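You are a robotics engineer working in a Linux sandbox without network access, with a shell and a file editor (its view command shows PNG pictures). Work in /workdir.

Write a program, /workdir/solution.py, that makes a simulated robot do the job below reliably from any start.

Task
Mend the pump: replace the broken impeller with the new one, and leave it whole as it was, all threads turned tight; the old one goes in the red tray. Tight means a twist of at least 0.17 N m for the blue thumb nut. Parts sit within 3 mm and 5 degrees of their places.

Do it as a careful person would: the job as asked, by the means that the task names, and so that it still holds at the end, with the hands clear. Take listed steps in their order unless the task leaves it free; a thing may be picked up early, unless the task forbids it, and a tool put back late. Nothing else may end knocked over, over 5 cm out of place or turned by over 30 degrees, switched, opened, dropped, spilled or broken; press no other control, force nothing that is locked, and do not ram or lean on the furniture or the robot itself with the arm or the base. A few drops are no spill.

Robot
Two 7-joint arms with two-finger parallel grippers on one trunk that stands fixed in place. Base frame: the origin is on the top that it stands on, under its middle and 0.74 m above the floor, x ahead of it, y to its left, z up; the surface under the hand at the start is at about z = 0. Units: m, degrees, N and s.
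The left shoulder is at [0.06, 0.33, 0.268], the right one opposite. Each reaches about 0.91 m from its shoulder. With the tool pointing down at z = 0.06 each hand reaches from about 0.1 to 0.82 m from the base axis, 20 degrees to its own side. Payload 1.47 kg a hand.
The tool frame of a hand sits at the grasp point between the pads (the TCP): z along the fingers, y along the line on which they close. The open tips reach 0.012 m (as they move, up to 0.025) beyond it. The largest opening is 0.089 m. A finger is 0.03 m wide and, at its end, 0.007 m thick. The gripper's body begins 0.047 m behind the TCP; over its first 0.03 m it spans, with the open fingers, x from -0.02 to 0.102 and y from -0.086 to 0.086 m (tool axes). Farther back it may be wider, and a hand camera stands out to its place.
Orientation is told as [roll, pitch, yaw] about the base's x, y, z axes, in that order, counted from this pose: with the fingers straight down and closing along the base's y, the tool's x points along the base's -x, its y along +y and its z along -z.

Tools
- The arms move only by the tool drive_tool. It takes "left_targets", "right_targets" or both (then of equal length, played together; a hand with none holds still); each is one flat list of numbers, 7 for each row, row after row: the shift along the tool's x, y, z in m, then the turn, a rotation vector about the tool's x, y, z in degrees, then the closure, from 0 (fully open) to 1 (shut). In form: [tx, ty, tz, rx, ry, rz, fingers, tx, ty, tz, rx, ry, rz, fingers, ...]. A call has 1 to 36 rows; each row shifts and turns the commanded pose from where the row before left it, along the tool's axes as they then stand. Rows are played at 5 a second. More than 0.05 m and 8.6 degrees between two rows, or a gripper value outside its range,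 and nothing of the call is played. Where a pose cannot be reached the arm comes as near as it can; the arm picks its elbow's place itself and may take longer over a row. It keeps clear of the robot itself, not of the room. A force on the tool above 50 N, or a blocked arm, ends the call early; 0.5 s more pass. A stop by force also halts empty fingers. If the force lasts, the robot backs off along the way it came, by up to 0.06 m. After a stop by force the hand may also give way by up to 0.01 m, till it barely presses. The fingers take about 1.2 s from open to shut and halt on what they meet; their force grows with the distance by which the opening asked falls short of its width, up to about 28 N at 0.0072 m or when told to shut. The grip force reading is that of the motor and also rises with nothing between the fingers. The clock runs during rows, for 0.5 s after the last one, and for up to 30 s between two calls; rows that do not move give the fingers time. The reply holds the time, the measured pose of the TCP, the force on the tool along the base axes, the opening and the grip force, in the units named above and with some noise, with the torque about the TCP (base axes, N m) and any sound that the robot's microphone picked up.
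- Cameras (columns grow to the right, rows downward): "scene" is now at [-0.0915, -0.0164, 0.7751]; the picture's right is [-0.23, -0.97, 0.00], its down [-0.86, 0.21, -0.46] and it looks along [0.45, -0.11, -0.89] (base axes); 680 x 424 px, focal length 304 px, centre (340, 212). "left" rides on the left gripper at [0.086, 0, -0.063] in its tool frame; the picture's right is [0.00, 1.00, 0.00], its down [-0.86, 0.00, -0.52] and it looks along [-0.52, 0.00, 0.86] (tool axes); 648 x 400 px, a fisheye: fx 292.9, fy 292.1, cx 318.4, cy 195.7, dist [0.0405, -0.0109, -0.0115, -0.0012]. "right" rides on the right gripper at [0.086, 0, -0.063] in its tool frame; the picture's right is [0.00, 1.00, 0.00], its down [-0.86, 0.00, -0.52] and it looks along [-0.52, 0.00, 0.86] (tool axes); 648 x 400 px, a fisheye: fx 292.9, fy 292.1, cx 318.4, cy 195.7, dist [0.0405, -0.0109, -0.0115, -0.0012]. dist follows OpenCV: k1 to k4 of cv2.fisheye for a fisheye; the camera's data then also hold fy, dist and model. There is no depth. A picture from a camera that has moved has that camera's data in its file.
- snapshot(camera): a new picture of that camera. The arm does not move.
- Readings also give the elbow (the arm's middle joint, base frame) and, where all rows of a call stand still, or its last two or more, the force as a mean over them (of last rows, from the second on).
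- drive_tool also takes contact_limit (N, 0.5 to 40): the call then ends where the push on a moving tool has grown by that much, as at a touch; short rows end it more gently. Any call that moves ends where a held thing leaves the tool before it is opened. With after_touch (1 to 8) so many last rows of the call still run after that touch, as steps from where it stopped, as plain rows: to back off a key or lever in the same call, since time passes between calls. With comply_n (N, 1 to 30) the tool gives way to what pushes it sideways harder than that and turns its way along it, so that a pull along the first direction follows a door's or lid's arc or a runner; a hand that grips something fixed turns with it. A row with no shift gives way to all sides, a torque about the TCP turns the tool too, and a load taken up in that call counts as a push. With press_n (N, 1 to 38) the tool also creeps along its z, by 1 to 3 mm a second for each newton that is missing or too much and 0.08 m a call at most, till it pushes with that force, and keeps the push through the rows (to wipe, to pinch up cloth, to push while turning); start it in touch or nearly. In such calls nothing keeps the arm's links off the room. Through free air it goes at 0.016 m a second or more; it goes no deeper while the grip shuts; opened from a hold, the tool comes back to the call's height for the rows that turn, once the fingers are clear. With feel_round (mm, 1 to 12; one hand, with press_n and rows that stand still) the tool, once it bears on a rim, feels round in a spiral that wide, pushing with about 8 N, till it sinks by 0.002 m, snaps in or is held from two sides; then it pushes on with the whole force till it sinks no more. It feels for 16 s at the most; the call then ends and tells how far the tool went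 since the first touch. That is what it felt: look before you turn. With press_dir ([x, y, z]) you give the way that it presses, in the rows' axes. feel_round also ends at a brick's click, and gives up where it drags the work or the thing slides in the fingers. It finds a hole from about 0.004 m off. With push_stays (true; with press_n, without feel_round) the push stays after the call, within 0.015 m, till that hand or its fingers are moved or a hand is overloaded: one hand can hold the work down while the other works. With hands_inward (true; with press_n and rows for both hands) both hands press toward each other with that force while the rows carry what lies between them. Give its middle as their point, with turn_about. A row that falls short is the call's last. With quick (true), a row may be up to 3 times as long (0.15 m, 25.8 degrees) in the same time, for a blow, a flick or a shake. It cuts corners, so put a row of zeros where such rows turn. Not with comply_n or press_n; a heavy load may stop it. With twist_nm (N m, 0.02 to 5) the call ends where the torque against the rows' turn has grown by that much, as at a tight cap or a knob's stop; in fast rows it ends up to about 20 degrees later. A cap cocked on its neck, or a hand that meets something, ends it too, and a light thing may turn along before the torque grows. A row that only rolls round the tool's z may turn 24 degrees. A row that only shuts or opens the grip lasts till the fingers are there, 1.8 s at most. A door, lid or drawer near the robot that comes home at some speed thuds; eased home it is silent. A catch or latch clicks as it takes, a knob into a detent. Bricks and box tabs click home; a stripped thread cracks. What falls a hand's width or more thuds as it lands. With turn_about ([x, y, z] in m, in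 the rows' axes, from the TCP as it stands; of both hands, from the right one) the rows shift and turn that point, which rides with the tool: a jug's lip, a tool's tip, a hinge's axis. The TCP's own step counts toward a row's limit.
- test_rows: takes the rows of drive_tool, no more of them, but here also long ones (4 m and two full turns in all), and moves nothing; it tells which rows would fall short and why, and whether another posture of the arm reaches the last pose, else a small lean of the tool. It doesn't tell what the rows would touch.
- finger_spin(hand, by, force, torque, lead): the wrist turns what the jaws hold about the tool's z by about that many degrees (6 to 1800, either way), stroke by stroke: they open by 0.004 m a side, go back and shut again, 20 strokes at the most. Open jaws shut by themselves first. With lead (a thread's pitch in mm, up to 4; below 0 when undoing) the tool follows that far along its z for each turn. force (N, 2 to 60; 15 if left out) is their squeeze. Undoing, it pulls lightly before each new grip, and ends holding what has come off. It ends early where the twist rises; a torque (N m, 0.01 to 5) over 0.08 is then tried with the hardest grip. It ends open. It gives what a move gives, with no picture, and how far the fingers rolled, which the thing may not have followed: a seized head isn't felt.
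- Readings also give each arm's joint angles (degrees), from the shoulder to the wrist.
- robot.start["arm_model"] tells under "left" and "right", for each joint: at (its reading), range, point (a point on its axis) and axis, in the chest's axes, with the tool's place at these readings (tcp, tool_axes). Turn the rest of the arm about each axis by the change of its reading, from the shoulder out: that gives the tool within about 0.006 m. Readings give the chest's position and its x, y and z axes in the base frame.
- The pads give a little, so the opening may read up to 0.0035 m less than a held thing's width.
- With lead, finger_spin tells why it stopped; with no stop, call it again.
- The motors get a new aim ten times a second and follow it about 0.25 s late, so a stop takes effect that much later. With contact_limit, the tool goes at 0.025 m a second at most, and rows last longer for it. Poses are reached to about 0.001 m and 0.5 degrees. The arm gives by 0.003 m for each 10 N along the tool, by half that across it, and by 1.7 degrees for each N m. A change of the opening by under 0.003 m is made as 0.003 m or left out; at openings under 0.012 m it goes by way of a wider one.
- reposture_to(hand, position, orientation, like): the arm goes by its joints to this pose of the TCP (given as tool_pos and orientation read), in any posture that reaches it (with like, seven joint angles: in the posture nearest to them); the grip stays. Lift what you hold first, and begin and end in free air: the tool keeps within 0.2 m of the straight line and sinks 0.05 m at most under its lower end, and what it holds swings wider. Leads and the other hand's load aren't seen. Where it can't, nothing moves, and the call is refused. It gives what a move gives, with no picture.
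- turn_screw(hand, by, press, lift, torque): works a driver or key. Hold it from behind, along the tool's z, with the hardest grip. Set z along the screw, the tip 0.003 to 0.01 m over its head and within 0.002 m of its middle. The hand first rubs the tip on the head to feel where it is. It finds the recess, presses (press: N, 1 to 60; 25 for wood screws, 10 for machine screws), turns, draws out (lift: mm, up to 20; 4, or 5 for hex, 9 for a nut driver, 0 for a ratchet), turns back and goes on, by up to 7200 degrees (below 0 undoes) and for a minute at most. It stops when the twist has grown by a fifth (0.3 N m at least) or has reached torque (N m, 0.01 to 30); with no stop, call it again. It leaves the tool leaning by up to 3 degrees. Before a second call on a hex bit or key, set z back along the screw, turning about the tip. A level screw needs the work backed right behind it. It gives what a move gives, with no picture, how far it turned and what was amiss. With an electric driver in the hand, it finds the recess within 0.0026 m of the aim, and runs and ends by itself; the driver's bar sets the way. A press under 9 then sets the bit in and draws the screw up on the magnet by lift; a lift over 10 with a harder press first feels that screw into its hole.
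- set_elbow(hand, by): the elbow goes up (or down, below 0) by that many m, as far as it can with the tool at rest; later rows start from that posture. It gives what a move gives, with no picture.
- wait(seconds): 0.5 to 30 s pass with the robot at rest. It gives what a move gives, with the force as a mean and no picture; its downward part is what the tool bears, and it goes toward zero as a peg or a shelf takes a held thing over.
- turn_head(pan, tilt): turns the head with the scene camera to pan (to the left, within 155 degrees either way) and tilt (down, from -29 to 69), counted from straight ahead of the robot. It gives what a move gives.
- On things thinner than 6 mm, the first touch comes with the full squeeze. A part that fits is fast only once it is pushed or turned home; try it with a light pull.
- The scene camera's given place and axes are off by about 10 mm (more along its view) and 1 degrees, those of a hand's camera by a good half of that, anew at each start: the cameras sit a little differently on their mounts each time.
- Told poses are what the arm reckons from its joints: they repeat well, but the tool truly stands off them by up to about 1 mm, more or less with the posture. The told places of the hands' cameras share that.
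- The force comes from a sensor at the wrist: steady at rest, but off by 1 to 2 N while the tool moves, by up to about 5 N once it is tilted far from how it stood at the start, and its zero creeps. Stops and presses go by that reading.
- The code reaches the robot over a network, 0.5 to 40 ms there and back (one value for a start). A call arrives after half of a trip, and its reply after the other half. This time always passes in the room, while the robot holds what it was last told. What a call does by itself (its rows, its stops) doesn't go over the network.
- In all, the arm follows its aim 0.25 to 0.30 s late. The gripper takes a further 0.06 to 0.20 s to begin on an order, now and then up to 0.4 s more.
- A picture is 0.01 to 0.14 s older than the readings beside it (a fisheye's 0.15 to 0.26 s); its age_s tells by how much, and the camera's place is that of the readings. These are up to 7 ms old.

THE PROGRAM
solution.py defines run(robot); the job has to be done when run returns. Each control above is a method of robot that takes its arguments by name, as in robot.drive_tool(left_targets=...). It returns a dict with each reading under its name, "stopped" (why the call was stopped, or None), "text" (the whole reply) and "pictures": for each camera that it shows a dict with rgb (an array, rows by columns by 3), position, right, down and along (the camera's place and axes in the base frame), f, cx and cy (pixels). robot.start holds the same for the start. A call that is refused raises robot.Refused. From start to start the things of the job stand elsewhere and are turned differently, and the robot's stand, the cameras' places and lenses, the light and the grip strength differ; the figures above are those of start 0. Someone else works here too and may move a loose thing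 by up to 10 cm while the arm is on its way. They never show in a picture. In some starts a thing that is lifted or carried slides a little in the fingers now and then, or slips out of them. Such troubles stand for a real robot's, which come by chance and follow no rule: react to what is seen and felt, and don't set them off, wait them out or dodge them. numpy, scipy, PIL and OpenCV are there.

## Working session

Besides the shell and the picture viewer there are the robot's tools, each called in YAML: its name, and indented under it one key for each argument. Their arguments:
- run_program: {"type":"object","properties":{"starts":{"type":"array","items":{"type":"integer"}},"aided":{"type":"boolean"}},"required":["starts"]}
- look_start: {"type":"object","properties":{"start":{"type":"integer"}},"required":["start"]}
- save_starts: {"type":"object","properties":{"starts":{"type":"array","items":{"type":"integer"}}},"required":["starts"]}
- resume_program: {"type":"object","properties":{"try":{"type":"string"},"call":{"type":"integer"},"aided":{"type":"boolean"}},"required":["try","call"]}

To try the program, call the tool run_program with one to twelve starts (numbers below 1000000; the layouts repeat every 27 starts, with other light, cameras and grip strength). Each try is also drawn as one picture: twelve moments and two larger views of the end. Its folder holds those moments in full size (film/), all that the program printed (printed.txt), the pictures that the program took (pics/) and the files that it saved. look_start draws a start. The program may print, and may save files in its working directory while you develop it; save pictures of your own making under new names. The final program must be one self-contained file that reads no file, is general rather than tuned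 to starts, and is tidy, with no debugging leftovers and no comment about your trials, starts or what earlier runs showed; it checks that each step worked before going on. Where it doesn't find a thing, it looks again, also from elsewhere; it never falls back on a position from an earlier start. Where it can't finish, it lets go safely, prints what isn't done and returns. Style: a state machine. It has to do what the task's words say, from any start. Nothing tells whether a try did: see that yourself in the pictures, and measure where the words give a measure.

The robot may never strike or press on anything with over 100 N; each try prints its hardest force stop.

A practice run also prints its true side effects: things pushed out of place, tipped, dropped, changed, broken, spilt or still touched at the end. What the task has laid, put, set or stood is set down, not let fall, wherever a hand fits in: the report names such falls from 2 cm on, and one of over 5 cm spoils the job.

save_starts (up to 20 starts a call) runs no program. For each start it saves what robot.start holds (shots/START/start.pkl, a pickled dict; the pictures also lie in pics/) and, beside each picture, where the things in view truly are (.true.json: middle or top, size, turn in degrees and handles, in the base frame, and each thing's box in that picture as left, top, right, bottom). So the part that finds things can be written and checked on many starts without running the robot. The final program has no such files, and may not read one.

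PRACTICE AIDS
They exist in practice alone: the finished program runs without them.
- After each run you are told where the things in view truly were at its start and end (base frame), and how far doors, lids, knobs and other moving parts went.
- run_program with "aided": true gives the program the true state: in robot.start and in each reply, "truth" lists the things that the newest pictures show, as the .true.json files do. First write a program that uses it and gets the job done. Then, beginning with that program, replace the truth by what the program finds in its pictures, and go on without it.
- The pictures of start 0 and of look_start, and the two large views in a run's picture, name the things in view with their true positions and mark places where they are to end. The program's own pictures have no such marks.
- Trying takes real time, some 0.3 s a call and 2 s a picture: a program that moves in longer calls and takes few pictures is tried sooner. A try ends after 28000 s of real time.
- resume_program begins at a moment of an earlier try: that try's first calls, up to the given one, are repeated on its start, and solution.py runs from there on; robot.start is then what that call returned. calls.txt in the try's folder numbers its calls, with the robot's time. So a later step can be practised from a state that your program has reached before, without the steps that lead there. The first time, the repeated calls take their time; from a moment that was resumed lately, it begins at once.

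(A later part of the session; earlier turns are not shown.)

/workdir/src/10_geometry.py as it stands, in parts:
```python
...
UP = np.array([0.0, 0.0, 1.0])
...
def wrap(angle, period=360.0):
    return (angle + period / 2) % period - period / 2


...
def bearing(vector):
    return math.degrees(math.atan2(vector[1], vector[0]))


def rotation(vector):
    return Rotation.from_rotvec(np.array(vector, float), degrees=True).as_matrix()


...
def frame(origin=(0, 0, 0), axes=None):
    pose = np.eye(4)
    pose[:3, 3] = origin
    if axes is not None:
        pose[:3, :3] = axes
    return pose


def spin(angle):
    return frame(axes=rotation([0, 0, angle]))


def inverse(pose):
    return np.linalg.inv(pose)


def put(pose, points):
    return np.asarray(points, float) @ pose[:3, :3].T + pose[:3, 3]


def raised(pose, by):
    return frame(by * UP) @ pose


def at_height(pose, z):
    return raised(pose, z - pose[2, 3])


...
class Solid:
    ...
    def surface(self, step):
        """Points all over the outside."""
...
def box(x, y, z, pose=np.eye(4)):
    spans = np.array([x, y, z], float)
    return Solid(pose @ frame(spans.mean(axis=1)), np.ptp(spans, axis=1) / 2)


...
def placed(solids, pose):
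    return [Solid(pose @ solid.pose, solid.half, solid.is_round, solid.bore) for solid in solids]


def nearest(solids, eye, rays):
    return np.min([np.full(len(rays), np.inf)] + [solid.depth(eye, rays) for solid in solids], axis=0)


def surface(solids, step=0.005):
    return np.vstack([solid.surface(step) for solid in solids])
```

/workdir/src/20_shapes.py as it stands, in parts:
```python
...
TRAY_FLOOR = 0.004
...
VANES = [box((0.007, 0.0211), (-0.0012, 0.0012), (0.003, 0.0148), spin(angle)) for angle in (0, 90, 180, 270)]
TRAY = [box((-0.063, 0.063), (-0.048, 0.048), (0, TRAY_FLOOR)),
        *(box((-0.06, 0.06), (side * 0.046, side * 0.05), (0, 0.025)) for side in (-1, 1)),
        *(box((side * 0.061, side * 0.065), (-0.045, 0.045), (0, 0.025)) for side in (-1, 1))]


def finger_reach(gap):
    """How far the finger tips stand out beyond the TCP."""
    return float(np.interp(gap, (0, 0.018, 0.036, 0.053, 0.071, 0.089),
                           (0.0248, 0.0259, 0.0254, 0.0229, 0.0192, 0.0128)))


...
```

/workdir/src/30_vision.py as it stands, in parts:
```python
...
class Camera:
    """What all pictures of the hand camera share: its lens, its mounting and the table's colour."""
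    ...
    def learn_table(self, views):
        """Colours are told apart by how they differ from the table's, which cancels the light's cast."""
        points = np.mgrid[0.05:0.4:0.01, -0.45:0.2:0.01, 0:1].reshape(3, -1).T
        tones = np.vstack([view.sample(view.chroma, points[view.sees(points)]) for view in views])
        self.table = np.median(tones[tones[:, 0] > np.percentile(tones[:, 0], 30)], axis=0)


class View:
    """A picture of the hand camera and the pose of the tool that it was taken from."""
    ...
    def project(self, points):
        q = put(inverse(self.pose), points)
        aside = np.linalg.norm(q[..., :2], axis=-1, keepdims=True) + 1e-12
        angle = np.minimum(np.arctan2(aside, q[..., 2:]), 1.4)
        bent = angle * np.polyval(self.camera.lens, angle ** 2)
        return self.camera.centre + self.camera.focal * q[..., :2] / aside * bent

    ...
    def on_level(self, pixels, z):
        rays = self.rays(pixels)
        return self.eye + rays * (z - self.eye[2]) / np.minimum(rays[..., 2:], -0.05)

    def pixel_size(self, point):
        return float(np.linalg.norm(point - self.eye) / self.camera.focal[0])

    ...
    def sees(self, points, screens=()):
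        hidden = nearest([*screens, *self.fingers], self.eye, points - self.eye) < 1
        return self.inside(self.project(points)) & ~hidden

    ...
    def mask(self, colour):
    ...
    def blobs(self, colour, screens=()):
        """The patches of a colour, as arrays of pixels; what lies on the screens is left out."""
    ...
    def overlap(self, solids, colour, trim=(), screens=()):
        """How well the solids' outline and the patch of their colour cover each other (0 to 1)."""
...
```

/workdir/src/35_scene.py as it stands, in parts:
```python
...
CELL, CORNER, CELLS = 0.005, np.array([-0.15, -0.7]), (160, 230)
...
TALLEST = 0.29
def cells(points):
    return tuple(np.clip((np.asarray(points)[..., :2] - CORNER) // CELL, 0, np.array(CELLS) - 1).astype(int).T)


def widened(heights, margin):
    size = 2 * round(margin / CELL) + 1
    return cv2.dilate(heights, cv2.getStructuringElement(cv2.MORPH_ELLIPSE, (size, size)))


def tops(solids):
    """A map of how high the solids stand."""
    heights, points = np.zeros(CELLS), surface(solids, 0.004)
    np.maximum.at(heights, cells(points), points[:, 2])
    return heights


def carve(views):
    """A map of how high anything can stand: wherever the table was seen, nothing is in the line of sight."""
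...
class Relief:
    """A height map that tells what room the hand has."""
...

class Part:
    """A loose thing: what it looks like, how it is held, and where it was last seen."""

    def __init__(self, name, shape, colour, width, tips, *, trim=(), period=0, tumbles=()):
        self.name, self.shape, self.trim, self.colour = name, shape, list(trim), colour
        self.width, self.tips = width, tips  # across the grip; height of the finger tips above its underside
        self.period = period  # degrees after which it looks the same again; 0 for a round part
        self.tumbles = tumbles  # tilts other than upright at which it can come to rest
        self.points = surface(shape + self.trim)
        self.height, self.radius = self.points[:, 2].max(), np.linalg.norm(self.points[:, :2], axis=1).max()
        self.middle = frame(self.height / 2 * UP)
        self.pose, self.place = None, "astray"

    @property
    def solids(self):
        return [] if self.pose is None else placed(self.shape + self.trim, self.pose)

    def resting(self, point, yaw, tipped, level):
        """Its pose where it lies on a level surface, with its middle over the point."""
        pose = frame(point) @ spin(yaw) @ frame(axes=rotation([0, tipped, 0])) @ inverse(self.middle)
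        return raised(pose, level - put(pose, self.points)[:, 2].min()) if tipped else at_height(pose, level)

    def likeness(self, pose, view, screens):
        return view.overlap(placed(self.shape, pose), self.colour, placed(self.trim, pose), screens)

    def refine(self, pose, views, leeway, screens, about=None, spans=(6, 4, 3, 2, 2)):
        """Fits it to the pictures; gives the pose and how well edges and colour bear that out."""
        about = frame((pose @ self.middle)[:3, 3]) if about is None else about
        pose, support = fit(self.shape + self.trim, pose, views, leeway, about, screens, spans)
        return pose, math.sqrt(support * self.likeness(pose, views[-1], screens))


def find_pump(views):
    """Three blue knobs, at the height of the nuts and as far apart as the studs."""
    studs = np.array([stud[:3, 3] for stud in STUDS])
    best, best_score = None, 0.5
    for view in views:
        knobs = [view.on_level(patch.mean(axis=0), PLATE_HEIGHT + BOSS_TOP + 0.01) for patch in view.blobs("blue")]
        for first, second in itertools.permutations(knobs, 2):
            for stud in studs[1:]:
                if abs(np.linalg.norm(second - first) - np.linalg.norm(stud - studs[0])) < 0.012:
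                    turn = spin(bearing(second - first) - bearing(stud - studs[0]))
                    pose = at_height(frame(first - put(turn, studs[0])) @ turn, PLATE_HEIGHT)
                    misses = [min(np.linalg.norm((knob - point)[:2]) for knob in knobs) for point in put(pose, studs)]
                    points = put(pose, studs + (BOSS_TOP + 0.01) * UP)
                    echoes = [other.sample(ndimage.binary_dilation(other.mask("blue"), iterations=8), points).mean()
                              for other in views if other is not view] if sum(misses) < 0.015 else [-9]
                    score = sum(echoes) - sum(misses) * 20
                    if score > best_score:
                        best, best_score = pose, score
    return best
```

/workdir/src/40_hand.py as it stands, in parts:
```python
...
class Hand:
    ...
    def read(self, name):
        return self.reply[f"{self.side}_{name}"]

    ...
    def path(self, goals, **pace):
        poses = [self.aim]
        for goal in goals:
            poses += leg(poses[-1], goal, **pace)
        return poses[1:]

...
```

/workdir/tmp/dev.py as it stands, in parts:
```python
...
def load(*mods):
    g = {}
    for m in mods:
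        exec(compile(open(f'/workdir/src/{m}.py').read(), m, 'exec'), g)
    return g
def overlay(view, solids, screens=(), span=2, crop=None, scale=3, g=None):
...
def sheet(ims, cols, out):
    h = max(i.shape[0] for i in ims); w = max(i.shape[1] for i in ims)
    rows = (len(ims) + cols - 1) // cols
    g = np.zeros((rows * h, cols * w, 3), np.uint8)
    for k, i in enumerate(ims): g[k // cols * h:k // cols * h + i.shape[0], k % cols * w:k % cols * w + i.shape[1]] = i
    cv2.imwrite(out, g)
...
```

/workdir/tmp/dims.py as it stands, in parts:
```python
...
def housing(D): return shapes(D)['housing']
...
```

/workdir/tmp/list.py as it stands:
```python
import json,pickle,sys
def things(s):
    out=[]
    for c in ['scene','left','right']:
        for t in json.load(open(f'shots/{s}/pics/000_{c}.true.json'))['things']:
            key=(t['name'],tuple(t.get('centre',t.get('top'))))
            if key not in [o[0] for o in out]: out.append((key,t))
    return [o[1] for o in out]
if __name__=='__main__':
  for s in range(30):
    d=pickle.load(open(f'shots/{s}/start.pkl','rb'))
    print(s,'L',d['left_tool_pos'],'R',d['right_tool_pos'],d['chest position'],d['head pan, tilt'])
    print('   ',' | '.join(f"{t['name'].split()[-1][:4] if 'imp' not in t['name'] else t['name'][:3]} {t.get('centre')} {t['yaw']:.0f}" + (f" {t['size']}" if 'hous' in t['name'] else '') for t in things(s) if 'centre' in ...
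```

```bash
cd /workdir && python3 - <<'E'
import sys; sys.path.insert(0,'tmp')
from list import things
import numpy as np
S=np.array([0.06,-0.33])
for s in range(27):
    t={o['name']:o for o in things(s) if 'centre' in o}
    def f(n):
        if n not in t: return '-'
        c=np.array(t[n]['centre'][:2]); return f"({c[0]:.3f},{c[1]:.3f}) r{np.linalg.norm(c-S):.2f} y{t[n]['yaw']:.0f}"
    print(s,'pump',f('pump housing'),'new',f('new impeller'),'tray',f('red tray'),'leaf',f('pump leaflet'))
E
nproc; free -g | head -2
```

```text
0 pump (0.260,0.053) r0.43 y-90 new (0.352,-0.229) r0.31 y-42 tray (0.317,-0.353) r0.26 y-84 leaf (0.526,-0.242) r0.47 y-98
1 pump (0.260,0.053) r0.43 y-90 new (0.206,-0.240) r0.17 y46 tray (0.247,-0.373) r0.19 y-72 leaf (0.465,-0.267) r0.41 y-93
2 pump (0.160,0.003) r0.35 y-90 new (0.256,0.027) r0.41 y-135 tray - leaf (0.416,-0.275) r0.36 y-87
3 pump (0.147,-0.062) r0.28 y-45 new (0.261,-0.184) r0.25 y-11 tray (0.360,-0.446) r0.32 y-58 leaf (0.487,-0.081) r0.49 y-56
4 pump (0.210,0.103) r0.46 y-90 new (0.315,0.089) r0.49 y-99 tray - leaf (0.415,-0.201) r0.38 y-99
5 pump (0.147,-0.062) r0.28 y-45 new (0.235,-0.218) r0.21 y46 tray (0.297,-0.398) r0.25 y170 leaf (0.503,-0.088) r0.50 y-43
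6 pump (0.210,0.103) r0.46 y-90 new (0.122,0.140) r0.47 y32 tray (0.205,-0.203) r0.19 y-168 leaf (0.462,-0.132) r0.45 y-86
7 pump (0.147,-0.062) r0.28 y-45 new (0.355,-0.254) r0.30 y81 tray (0.403,-0.424) r0.36 y-27 leaf (0.538,-0.084) r0.54 y-27
8 pump (0.147,-0.062) r0.28 y-45 new (0.241,-0.350) r0.18 y31 tray (0.350,-0.441) r0.31 y139 leaf (0.504,-0.019) r0.54 y-27
9 pump (0.147,-0.062) r0.28 y-45 new (0.321,-0.197) r0.29 y-154 tray (0.339,-0.440) r0.30 y-80 leaf (0.473,-0.002) r0.53 y-33
10 pump (0.210,-0.047) r0.32 y-90 new (0.143,-0.219) r0.14 y12 tray - leaf (0.506,-0.205) r0.46 y-101
11 pump (0.260,0.103) r0.48 y-90 new (0.320,-0.011) r0.41 y-44 tray (0.166,-0.051) r0.30 y-117 leaf (0.546,-0.148) r0.52 y-88
12 pump (0.147,-0.062) r0.28 y-45 new (0.371,-0.205) r0.34 y-110 tray (0.371,-0.371) r0.31 y45 leaf (0.496,-0.006) r0.54 y-57
13 pump (0.210,0.103) r0.46 y-90 new (0.249,-0.147) r0.26 y2 tray - leaf (0.484,-0.016) r0.53 y-91
14 pump (0.260,0.103) r0.48 y-90 new (0.334,-0.053) r0.39 y98 tray (0.229,-0.241) r0.19 y25 leaf (0.545,-0.166) r0.51 y-71
15 pump (0.210,0.003) r0.37 y-90 new (0.322,-0.245) r0.28 y176 tray - leaf (0.548,-0.215) r0.50 y-88
16 pump (0.210,0.103) r0.46 y-90 new (0.141,-0.047) r0.29 y-70 tray - leaf (0.447,-0.033) r0.49 y-85
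17 pump (0.260,0.103) r0.48 y-90 new (0.172,0.126) r0.47 y-24 tray (0.243,-0.118) r0.28 y167 leaf (0.523,-0.120) r0.51 y-92
18 pump (0.147,-0.062) r0.28 y-45 new (0.129,-0.203) r0.14 y58 tray (0.339,-0.376) r0.28 y-20 leaf (0.473,-0.052) r0.50 y-32
19 pump (0.147,-0.062) r0.28 y-45 new (0.201,-0.352) r0.14 y-32 tray (0.367,-0.460) r0.33 y-29 leaf (0.506,-0.056) r0.52 y-62
20 pump (0.147,-0.062) r0.28 y-45 new (0.232,-0.163) r0.24 y11 tray (0.361,-0.424) r0.32 y-66 leaf (0.529,-0.032) r0.56 y-42
21 pump (0.210,-0.047) r0.32 y-90 new (0.116,-0.073) r0.26 y-103 tray (0.177,-0.367) r0.12 y82 leaf (0.484,-0.170) r0.45 y-100
22 pump (0.210,-0.047) r0.32 y-90 new (0.280,-0.207) r0.25 y-46 tray (0.289,-0.340) r0.23 y149 leaf (0.538,-0.294) r0.48 y-95
23 pump (0.260,0.053) r0.43 y-90 new (0.165,0.054) r0.40 y-158 tray (0.226,-0.317) r0.17 y-60 leaf (0.558,-0.206) r0.51 y-102
24 pump (0.260,0.053) r0.43 y-90 new (0.398,0.018) r0.49 y7 tray (0.273,-0.413) r0.23 y-83 leaf (0.517,-0.248) r0.46 y-83
25 pump (0.147,-0.062) r0.28 y-45 new (0.386,-0.153) r0.37 y85 tray (0.362,-0.423) r0.32 y-31 leaf (0.530,-0.040) r0.55 y-54
26 pump (0.260,0.053) r0.43 y-90 new (0.372,-0.018) r0.44 y-62 tray (0.230,-0.249) r0.19 y-84 leaf (0.551,-0.213) r0.50 y-82
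2
               total        used        free      shared  buff/cache   available
Mem:               3           0           3           0           0           3
```

```bash
cd /workdir && ls start0/pics runs/016_start0 runs/011_start0 runs/011_start0/pics | head -90; cat runs/011_start0/calls.txt | head -60
```

```text
runs/011_start0:
calls.txt
film
film.png
pics
printed.txt
solution.py

runs/011_start0/pics:
000_left.json
000_left.png
000_right.json
000_right.png
000_scene.json
000_scene.png
005_right.json
005_right.png
011_right.json
011_right.png
021_right.json
021_right.png
023_scene.json
023_scene.png
025_scene.json
025_scene.png
027_scene.json
027_scene.png

runs/016_start0:
calls.txt
film
film.png
log.pkl
pics
printed.txt
solution.py

start0/pics:
000_left.json
000_left.png
000_right.json
000_right.png
000_scene.json
000_scene.png
1 3.2 s drive_tool
2 5.0 s drive_tool
3 6.6 s drive_tool
4 6.6 s snapshot
5 7.7 s wait
6 8.4 s drive_tool
7 10.6 s drive_tool
8 12.8 s drive_tool
9 12.8 s snapshot
10 13.8 s drive_tool
11 16.0 s drive_tool
12 18.0 s drive_tool
13 20.0 s drive_tool
14 22.1 s drive_tool
15 24.1 s drive_tool
16 26.4 s drive_tool
17 26.4 s snapshot
18 28.0 s wait
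19 28.0 s snapshot
20 29.6 s wait
21 29.6 s snapshot
22 31.1 s wait
23 31.2 s snapshot
```

```bash
cd /workdir && cat > tmp/t5.py <<'E'
from dev import *
globals().update(load('10_geometry', '20_shapes', '30_vision', '35_scene'))
ims=[]
for f in ['016_start0','016_start4','016_start21','015_start10','015_start16','015_start2']:
    log = pickle.load(open(f'/workdir/runs/{f}/log.pkl', 'rb'))
    cam = Camera(log[0]['pic'], log[0]['tool'])
    views = [View(cam, e['pic'], e['tool'], e['gap']) for e in log]
    cam.learn_table(views[:3])
    v=views[1]
    im=np.clip(v.rgb[...,::-1],0,255).astype(np.uint8)
    m=np.zeros_like(im)
    for n,c in dict(table=(0,90,0),blue=(255,0,0),red=(0,0,255),brown=(0,140,220),pale=(255,255,255)).items(): m[v.mask(n)]=c
    ims+=[cv2.resize(im,None,fx=.7,fy=.7),cv2.resize(m,None,fx=.7,fy=.7)]
sheet(ims,4,'a.png')
E
cd tmp && python3 t5.py
```

```text
(no output)
```

View /workdir/tmp/a.png

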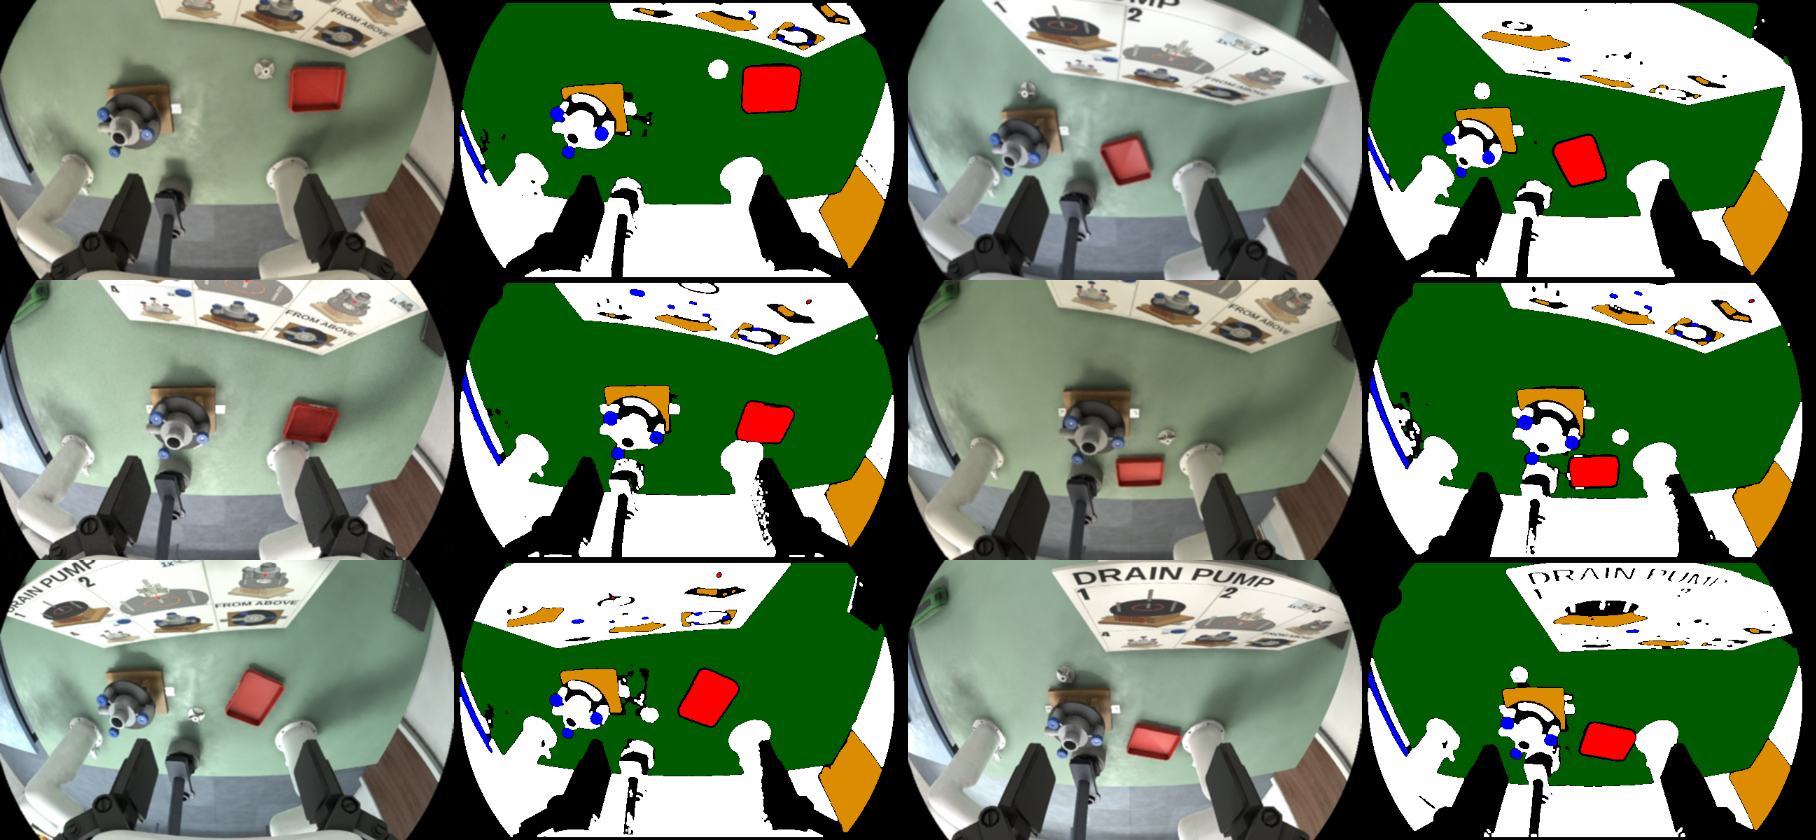

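```bash
cd /workdir && python3 - <<'E'
import re
p='src/35_scene.py'; s=open(p).read()
i=s.index('class Part:'); j=s.index('def find_pump')
s=s[:i]+'''class Part:
    """A loose thing: what it looks like, how it is held, and where it was last seen."""

    def __init__(self, name, shape, colour, *, width=0.0, tips=0.0, trim=(), period=0, tumbles=()):
        self.name, self.shape, self.trim, self.colour = name, shape, list(trim), colour
        self.width, self.tips = width, tips  # across the grip; height of the finger tips above its underside
        self.period = period  # degrees after which it looks the same again; 0 for a round part
        self.tumbles = tumbles  # tilts other than upright at which it can come to rest
        self.points = surface(shape + self.trim)
        self.height, self.radius = self.points[:, 2].max(), np.linalg.norm(self.points[:, :2], axis=1).max()
        self.middle = frame(self.height / 2 * UP)
        self.pose, self.place, self.seat, self.last_seen = None, "astray", None, None

    @property
    def solids(self):
        return [] if self.pose is None else placed(self.shape + self.trim, self.pose)

    def resting(self, point, yaw, tipped, level):
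        """Its pose where it lies on a level surface, with its middle over the point."""
        pose = frame(point) @ spin(yaw) @ frame(axes=rotation([0, tipped, 0])) @ inverse(self.middle)
        return raised(pose, level - put(pose, self.points)[:, 2].min()) if tipped else at_height(pose, level)

    def rest_poses(self, point, level):
        upright = [(yaw, 0) for yaw in range(0, self.period or 1, 15)]
        tipped = [(yaw, angle) for angle in self.tumbles for yaw in range(0, 360 if angle < 180 else 1, 30)]
        return [self.resting(point, yaw, angle, level) for yaw, angle in upright + tipped]

    def likeness(self, pose, views, screens):
        """How well its outline covers patches of its colour, in the pictures that show its place."""
        middle = (pose @ self.middle)[None, :3, 3]
        overlaps = [view.overlap(placed(self.shape, pose), self.colour, placed(self.trim, pose), screens)
                    for view in views if view.sees(middle, screens)[0]]
        return sum(overlaps) / max(len(overlaps), 1)

    def refine(self, pose, views, leeway, screens, about=None, spans=(6, 4, 3, 2, 2)):
        """Fits it to the pictures; gives the pose and how well edges and colour bear that out."""
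        about = frame((pose @ self.middle)[:3, 3]) if about is None else about
        pose, support = fit(self.shape + self.trim, pose, views, leeway, about, screens, spans)
        return pose, math.sqrt(support * self.likeness(pose, views, screens))


'''+s[j:]
open(p,'w').write(s)
E
cat > src/38_bench.py <<'E'


class Bench:
    """All that is known about the table."""

    def __init__(self):
        self.nuts = [Part("nut", KNOB, "blue", width=0.0245, tips=0.0015, trim=COLLAR) for _ in STUDS]
        self.housing = Part("housing", HOUSING, "pale", width=0.0336, tips=0.035, period=360)
        self.old = Part("old impeller", ROTOR, "brown", width=0.016, tips=0.0158)
        self.new = Part("new impeller", ROTOR + VANES, "pale", width=0.042, tips=0.005, period=90)
        self.tray = Part("tray", TRAY, "red", period=180)
        self.parts = [*self.nuts, self.housing, self.old, self.new, self.tray]
        self.pump, self.clutter = None, np.full(CELLS, TALLEST)

    def place_pump(self, pose):
        self.pump = self.new.seat = self.old.seat = self.housing.seat = pose
        for nut, stud in zip(self.nuts, STUDS):
            nut.seat = pose @ raised(stud, BOSS_TOP)
        for part in (*self.nuts, self.housing, self.old):
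            part.pose, part.place = part.seat, "seat"

    def solids(self, without=None):
        parts = [part for part in self.parts if part is not without and part.place != "hand"]
        return placed(PLATE + SEAL + PINS + STAND, self.pump) + [solid for part in parts for solid in part.solids]

    def relief(self, without=None):
        return Relief(np.maximum(self.clutter, tops(self.solids(without))))

    def account_for(self, solids):
        """What is known by its shape no longer counts as clutter."""
        self.clutter[widened(tops(solids), 0.02) > 0] = 0

    def candidates(self, part, views):
        """Where patches of the part's colour and size would lie, on the table or on something known."""
        known = widened(tops(self.solids(part)), 0.005)
        alike = [solid for other in self.parts if other is not part and other.colour == part.colour
                 for solid in other.solids]
        found = []
        for view in views:
            for patch, level in itertools.product(view.blobs(part.colour, alike), LEVELS):
                point = view.on_level(patch.mean(axis=0), level + part.height / 2)
                size = math.sqrt(len(patch)) * view.pixel_size(point) / (2 * part.radius)
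                fresh = all(np.linalg.norm(point - other) > 0.15 * part.radius for other, _ in found)
                if 0.35 < size < 1.2 and fresh and self.clutter[cells(point)] < 0.12 and level <= known[cells(point)] + 0.002:
                    found.append((point, level))
        return found

    def locate(self, part, views):
        """The part's likeliest pose in the pictures, and how well they bear it out."""
        screens, best = self.solids(part), (None, 0.0)
        for point, level in self.candidates(part, views):
            nearby = sorted((view for view in views if view.sees(point[None], screens)[0]),
                            key=lambda view: view.pixel_size(point))[:3]
            if nearby and part.likeness(part.resting(point, 0, 0, level), nearby, screens) > 0.3:
                guesses = sorted(part.rest_poses(point, level), key=lambda pose: -part.likeness(pose, nearby[:1], screens))
                for guess in guesses[:6]:
                    best = max(best, part.refine(guess, nearby, ON_TABLE, screens, spans=(9, 6, 4, 2, 2)), key=lambda fitted: fitted[1])
        return best
E
python3 - <<'E'
p='/workdir/src/38_bench.py'; s=open(p).read()
s=s.replace('''

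class Bench:''','''

LEVELS = (0.0,)
ON_TABLE = (0.005, 0.005, 0.0005, 0, 0, 10)


class Bench:''',1)
open(p,'w').write(s)
E
cat > tmp/t6.py <<'E'
from dev import *
import time
globals().update(load('10_geometry', '20_shapes', '30_vision', '35_scene', '38_bench'))
np.set_printoptions(precision=1, suppress=True, linewidth=200)
KN = [s for st in STUDS for s in placed(KNOB, raised(st, BOSS_TOP))]
ims = []
for f in ['016_start%d' % s for s in (0, 4, 7, 21, 17)] + ['015_start%d' % s for s in (2, 3, 6, 10, 15, 16, 19, 29)]:
    log = pickle.load(open(f'/workdir/runs/{f}/log.pkl', 'rb'))
    th = {o['name']: o for e in log for o in things(e) if 'centre' in o}
    if f < '016': log = log[:3] + log[6:]
    cam = Camera(log[0]['pic'], log[0]['tool'])
    views = [View(cam, e['pic'], e['tool'], e['gap']) for e in log]
    cam.learn_table(views[:3]); T0 = find_pump(views[:3])
    lee = (0.02, 0.02, 0, 0, 0, 8); ml = (0.006,) * 3 + (0.8,) * 3
    T1, _ = fit(KN[::2], T0, views, lee, screens=(), spans=(45, 30, 15, 8), mount_leeway=ml, match=View.match_knobs)
    T, sup = fit(PLATE + HOUSING + KN, T1, views, lee, spans=(6, 4, 3, 2, 2), mount_leeway=ml)
    b = Bench(); b.place_pump(T); b.clutter = carve(views); b.account_for(b.solids())
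    out = f
    for part, n in ((b.tray, 'red tray'), (b.new, 'new impeller')):
        t0 = time.time(); nc = len(b.candidates(part, views)); pose, sc = b.locate(part, views)
        if pose is None: out += f' | {n} none {nc}'; continue
        part.pose = pose
        out += f" | {n} {nc} {sc:.2f} {(pose[:3,3]-[*th[n]['centre'][:2],0])*1000} {wrap(bearing(pose[:,0])-th[n]['yaw'], part.period):.0f} {time.time()-t0:.1f}s"
        v = min((v for v in views if v.sees(pose[None,:3,3], b.solids(part))[0]), key=lambda v: v.pixel_size(pose[:3,3]))
        c = v.project(pose[:3,3]).astype(int); r = 55 if part is b.tray else 33
        ims.append(cv2.resize(overlay(v, part.solids, b.solids(part), crop=(max(c[0]-r,0), max(c[1]-r,0), c[0]+r, c[1]+r), scale=3), (220,220)))
    print(out)
sheet(ims, 8, 'a.png')
E
cd tmp && python3 t6.py
```

```text
016_start0 | red tray 2 0.67 [ 1.  -1.  -0.2] -3 2.0s | new impeller 45 0.90 [0.2 0.7 0.2] 1 12.1s
016_start4 | red tray 4 0.64 [ 3.5 -0.1  1.1] -1 3.8s | new impeller 43 0.89 [-0.5 -0.7 -0. ] 1 14.2s
016_start7 | red tray 1 0.66 [ 1.3 -0.4 -0.1] -0 1.1s | new impeller 58 0.84 [ 0.2 -0.8 -0.1] -0 24.6s
016_start21 | red tray 4 0.69 [ 0.4 -0.8  0.1] -3 3.8s | new impeller 41 0.89 [0.1 0.8 0.7] -0 13.6s
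016_start17 | red tray 2 0.64 [2.4 0.1 0.5] -1 1.9s | new impeller 41 0.90 [ 0.  -0.6  0.5] -1 9.9s
015_start2 | red tray 3 0.65 [0.9 3.6 0.6] 0 3.7s | new impeller 51 0.88 [-0.7  0.5 -0.4] 1 18.5s
015_start3 | red tray 4 0.68 [-0.1 -0.9  0.2] -1 3.6s | new impeller 56 0.87 [0.2 0.1 0.8] 0 20.2s
015_start6 | red tray 3 0.72 [ 1.5 -2.6 -0.3] 2 2.9s | new impeller 47 0.88 [ 0.7 -0.1  0.4] -0 9.9s
015_start10 | red tray 1 0.57 [ 2.7 -0.2  0.4] -2 1.0s | new impeller 38 0.81 [1.4 0.5 0.9] 0 10.7s
015_start15 | red tray 3 0.65 [ 3.  -1.3 -0.4] 2 2.8s | new impeller 36 0.82 [ 3.4 -0.7 -0.3] 1 10.1s
015_start16 | red tray 3 0.65 [ 7.1 -0.7  0.1] 4 2.5s | new impeller 53 0.71 [ 3.5 -0.8  0.2] 5 11.5s
015_start19 | red tray 4 0.71 [-0.5 -1.2  0.3] -0 3.3s | new impeller 43 0.79 [-0.5 -0.9  0.7] -0 16.4s
015_start29 | red tray 2 0.65 [ 3.  -2.7  0.2] 1 2.0s | new impeller 37 0.87 [-0.5 -0.3  0. ] 0 12.0s
```

View /workdir/tmp/a.png

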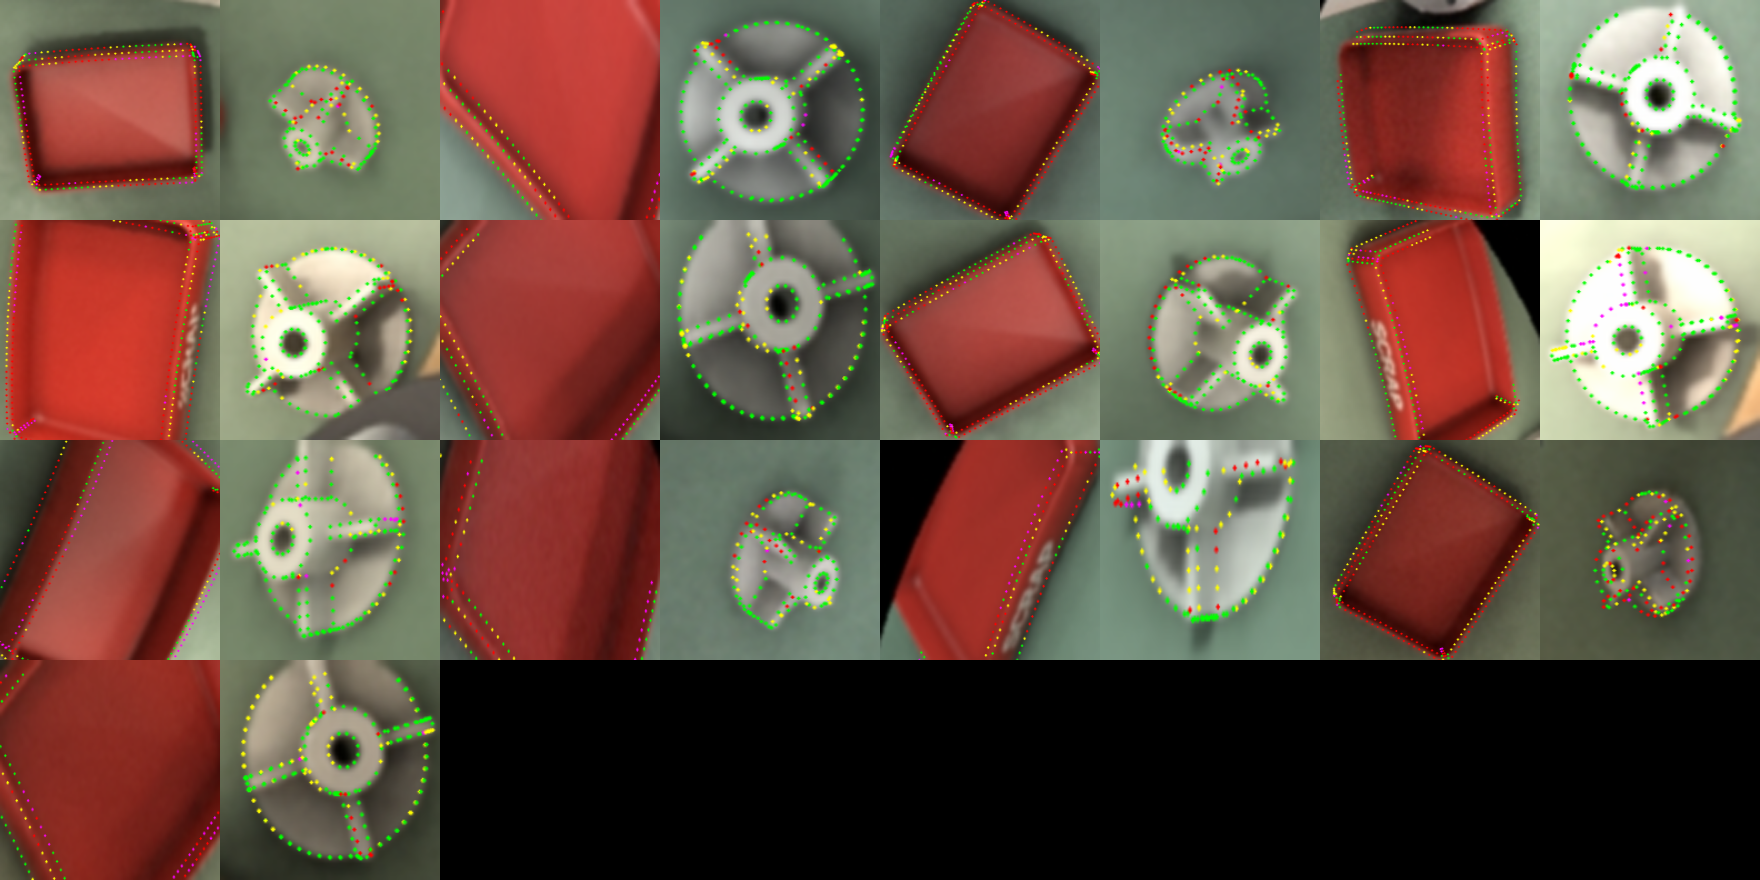

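```bash
cd /workdir && python3 - <<'E'
p='src/10_geometry.py'; s=open(p).read()
old=s[s.index('def nearest('):s.index('def surface(solids')]
new='''def nearest(solids, eye, rays):
    """How far along each ray the first of the solids is met."""
    depth = np.full(len(rays), np.inf)
    if solids and len(rays):
        middles = np.array([solid.pose[:3, 3] for solid in solids]) - eye
        along = np.maximum(middles @ (rays / np.linalg.norm(rays, axis=1, keepdims=True)).T, 0).max(axis=1)
        for solid, passing in zip(solids, np.sum(middles ** 2, axis=1) - along ** 2):
            if passing < solid.half @ solid.half:
                depth = np.minimum(depth, solid.depth(eye, rays))
    return depth


'''
s=s.replace(old,new); open(p,'w').write(s)
E
cat > tmp/t7.py <<'E'
from dev import *
import time
globals().update(load('10_geometry', '20_shapes', '30_vision', '35_scene', '38_bench'))
np.set_printoptions(precision=1, suppress=True, linewidth=200)
KN = [s for st in STUDS for s in placed(KNOB, raised(st, BOSS_TOP))]
ims = []; data=[]
for f in ['016_start%d' % s for s in (0, 4, 7, 21, 17)]:
    log = pickle.load(open(f'/workdir/runs/{f}/log.pkl', 'rb'))
    th = {o['name']: o for e in log for o in things(e) if 'centre' in o}
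    cam = Camera(log[0]['pic'], log[0]['tool'])
    views = [View(cam, e['pic'], e['tool'], e['gap']) for e in log]
    cam.learn_table(views[:3]); T0 = find_pump(views[:3])
    lee = (0.02, 0.02, 0, 0, 0, 8); ml = (0.006,) * 3 + (0.8,) * 3
    T1, _ = fit(KN[::2], T0, views, lee, screens=(), spans=(45, 30, 15, 8), mount_leeway=ml, match=View.match_knobs)
    T, sup = fit(PLATE + HOUSING + KN, T1, views, lee, spans=(6, 4, 3, 2, 2), mount_leeway=ml)
    b = Bench(); b.place_pump(T)
    P = frame([*th['red tray']['centre'][:2], 0]) @ spin(th['red tray']['yaw'])
    vs = sorted((v for v in views if v.sees(put(P,[[.07,.05,0],[-.07,.05,0],[.07,-.05,0],[-.07,-.05,0]]), b.solids()).all()), key=lambda v: v.pixel_size(P[:3,3]))[:3]
    data.append((P,vs,b.solids()))
    v=vs[0]; c=v.project(P[:3,3]).astype(int); r=90
    ims.append(overlay(v, placed(TRAY,P), b.solids(), scale=3))
sheet(ims, 3, 'a.png')
def tray(a,b,h,t,fl):
    return [box((-a, a), (-b, b), (0, fl)), *(box((-a, a), (side * (b-t), side * b), (0, h)) for side in (-1, 1)), *(box((side * (a-t), side * a), (-b, b), (0, h)) for side in (-1, 1))]
def score(p):
    return np.mean([fit(tray(*p),P,vs,(0.002,0.002,0,0,0,2),screens=sc,spans=(3,2,2))[1] for P,vs,sc in data])
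p=[0.065,0.05,0.025,0.004,0.004]; best=score(p); print(best)
for step in (0.001,0.001,0.0005):
  for i in range(5):
    for d in (step,-step):
        q=list(p); q[i]+=d; s=score(q)
        if s>best: p,best=q,s; break
  print(np.array(p)*1000,best)
E
cd tmp && time python3 t7.py
```

```text
0.50299597
[64. 49. 24.  3.  3.] 0.5899839
[64. 49. 25.  2.  2.] 0.67546016
[63.5 49.  25.   1.5  1.5] 0.725836
real	0m9.871s
user	0m9.753s
sys	0m0.304s
```

View /workdir/tmp/a.png

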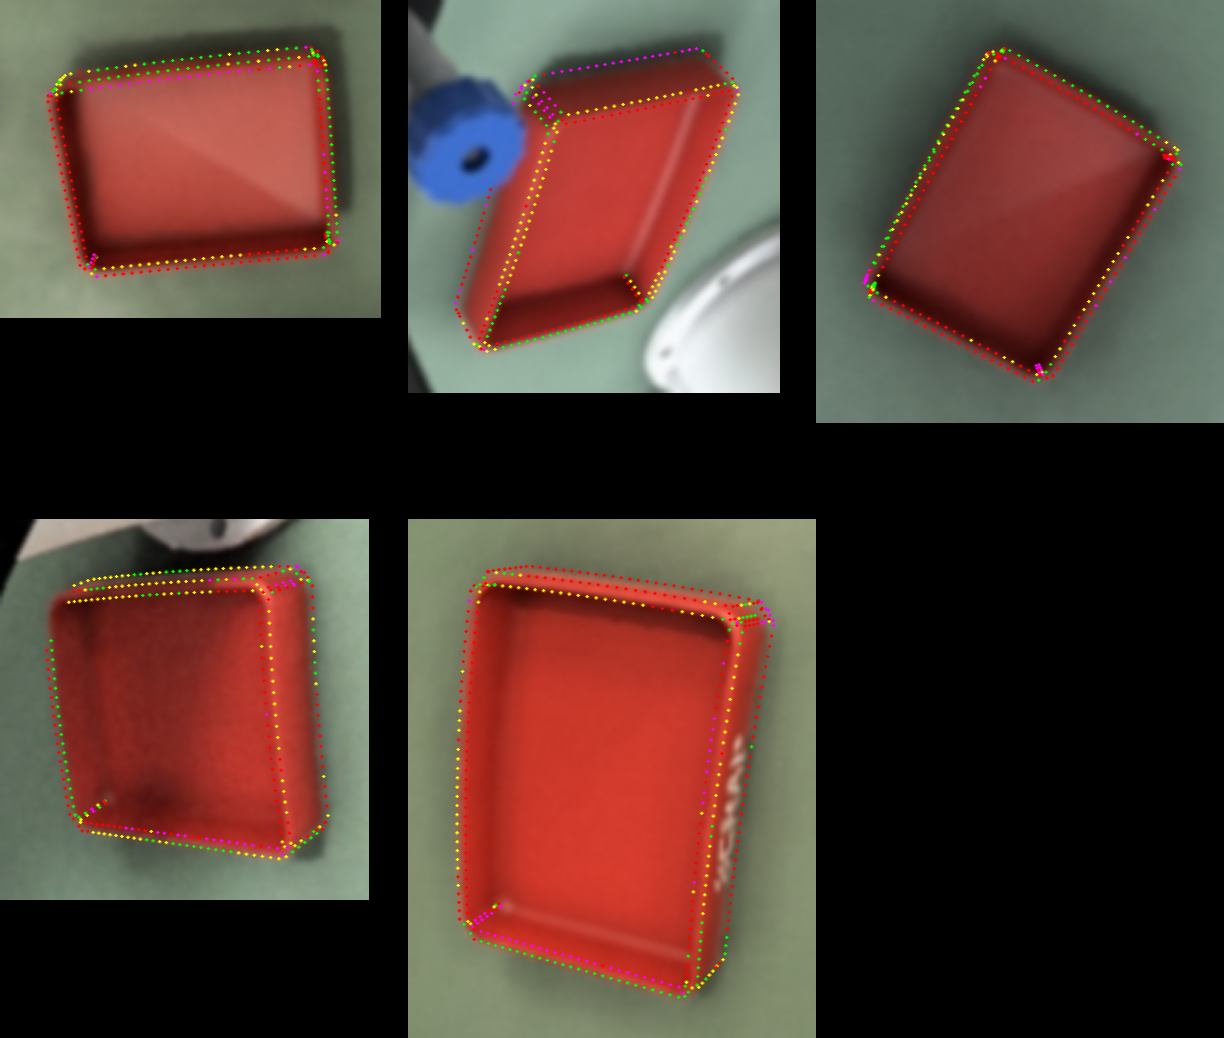

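```bash
cd /workdir && python3 - <<'E'
p='src/20_shapes.py'; s=open(p).read()
old=s[s.index('TRAY = ['):s.index('\n\n\ndef finger_reach')]
new='''TRAY = [box((-0.063, 0.063), (-0.048, 0.048), (0, TRAY_FLOOR)),
        *(box((-0.0635, 0.0635), (side * 0.0475, side * 0.049), (0, 0.025)) for side in (-1, 1)),
        *(box((side * 0.062, side * 0.0635), (-0.049, 0.049), (0, 0.025)) for side in (-1, 1))]'''
s=s.replace(old,new); open(p,'w').write(s)
p='src/38_bench.py'; s=open(p).read()
old=s[s.index('    def locate('):]
new='''    def locate(self, part, views):
        """The part's likeliest pose in the pictures, and how well they bear it out."""
        screens, leads = self.solids(part), []
        for point, level in self.candidates(part, views):
            nearby = sorted((view for view in views if view.sees(point[None], screens)[0]),
                            key=lambda view: view.pixel_size(point))[:3]
            leads.append((part.likeness(part.resting(point, 0, 0, level), nearby, screens), point, level, nearby))
        fits = [(None, 0.0)]
        for likeness, point, level, nearby in sorted(leads, key=lambda lead: -lead[0])[:3]:
            if likeness > 0.3 and fits[-1][1] < 0.8:
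                guesses = sorted(part.rest_poses(point, level), key=lambda pose: -part.likeness(pose, nearby, screens))
                fits += [part.refine(guess, nearby, ON_TABLE, screens, spans=(9, 6, 4, 2, 2)) for guess in guesses[:4]]
                fits.sort(key=lambda fitted: fitted[1])
        return fits[-1]
'''
s=s.replace(old,new); open(p,'w').write(s)
E
cd tmp && time python3 t6.py
```

```text
016_start0 | red tray 2 0.85 [ 1.1 -0.6 -0.1] -1 0.3s | new impeller 45 0.90 [0.2 0.7 0.2] 1 2.4s
016_start4 | red tray 4 0.72 [ 1.8 -0.4  0.1] -1 0.9s | new impeller 43 0.89 [-0.5 -0.7  0. ] -0 2.7s
016_start7 | red tray 1 0.76 [1.6 0.8 0.1] -0 0.3s | new impeller 58 0.84 [ 0.2 -0.8 -0.1] -0 2.8s
016_start21 | red tray 4 0.79 [0.9 0.5 0.8] -1 1.0s | new impeller 41 0.89 [0.1 0.8 0.7] -0 2.5s
016_start17 | red tray 2 0.78 [ 1.2 -0.2  0.9] -0 0.8s | new impeller 41 0.90 [ 0.  -0.6  0.5] -1 2.6s
015_start2 | red tray 3 0.70 [1.6 3.  2. ] 1 1.1s | new impeller 51 0.88 [-0.7  0.5 -0.4] 1 2.4s
015_start3 | red tray 4 0.82 [ 0.9 -0.8  0.9] -0 0.4s | new impeller 56 0.86 [0.8 0.2 0.7] 1 2.7s
015_start6 | red tray 3 0.81 [ 1.3 -1.8 -0.1] 0 0.4s | new impeller 47 0.88 [ 0.7 -0.1  0.4] -0 2.5s
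015_start10 | red tray 1 0.61 [2.4 0.5 0.8] -1 0.4s | new impeller 38 0.80 [1.4 0.2 0.8] 0 2.4s
015_start15 | red tray 3 0.74 [3.1 0.  1.1] 1 1.1s | new impeller 36 0.81 [ 3.2 -0.2 -0.2] 0 2.1s
015_start16 | red tray 3 0.71 [6.5 0.1 0.5] 3 0.9s | new impeller 53 0.71 [ 3.5 -0.8  0.2] 5 3.1s
015_start19 | red tray 4 0.80 [-0.1 -1.   0.5] 0 0.4s | new impeller 43 0.79 [-0.5 -0.9  0.7] -0 3.1s
015_start29 | red tray 2 0.68 [ 3.5 -1.5  1.6] 1 0.7s | new impeller 37 0.87 [-0.4 -0.5  0.2] 0 2.3s
real	0m55.944s
user	1m19.772s
sys	0m0.280s
```

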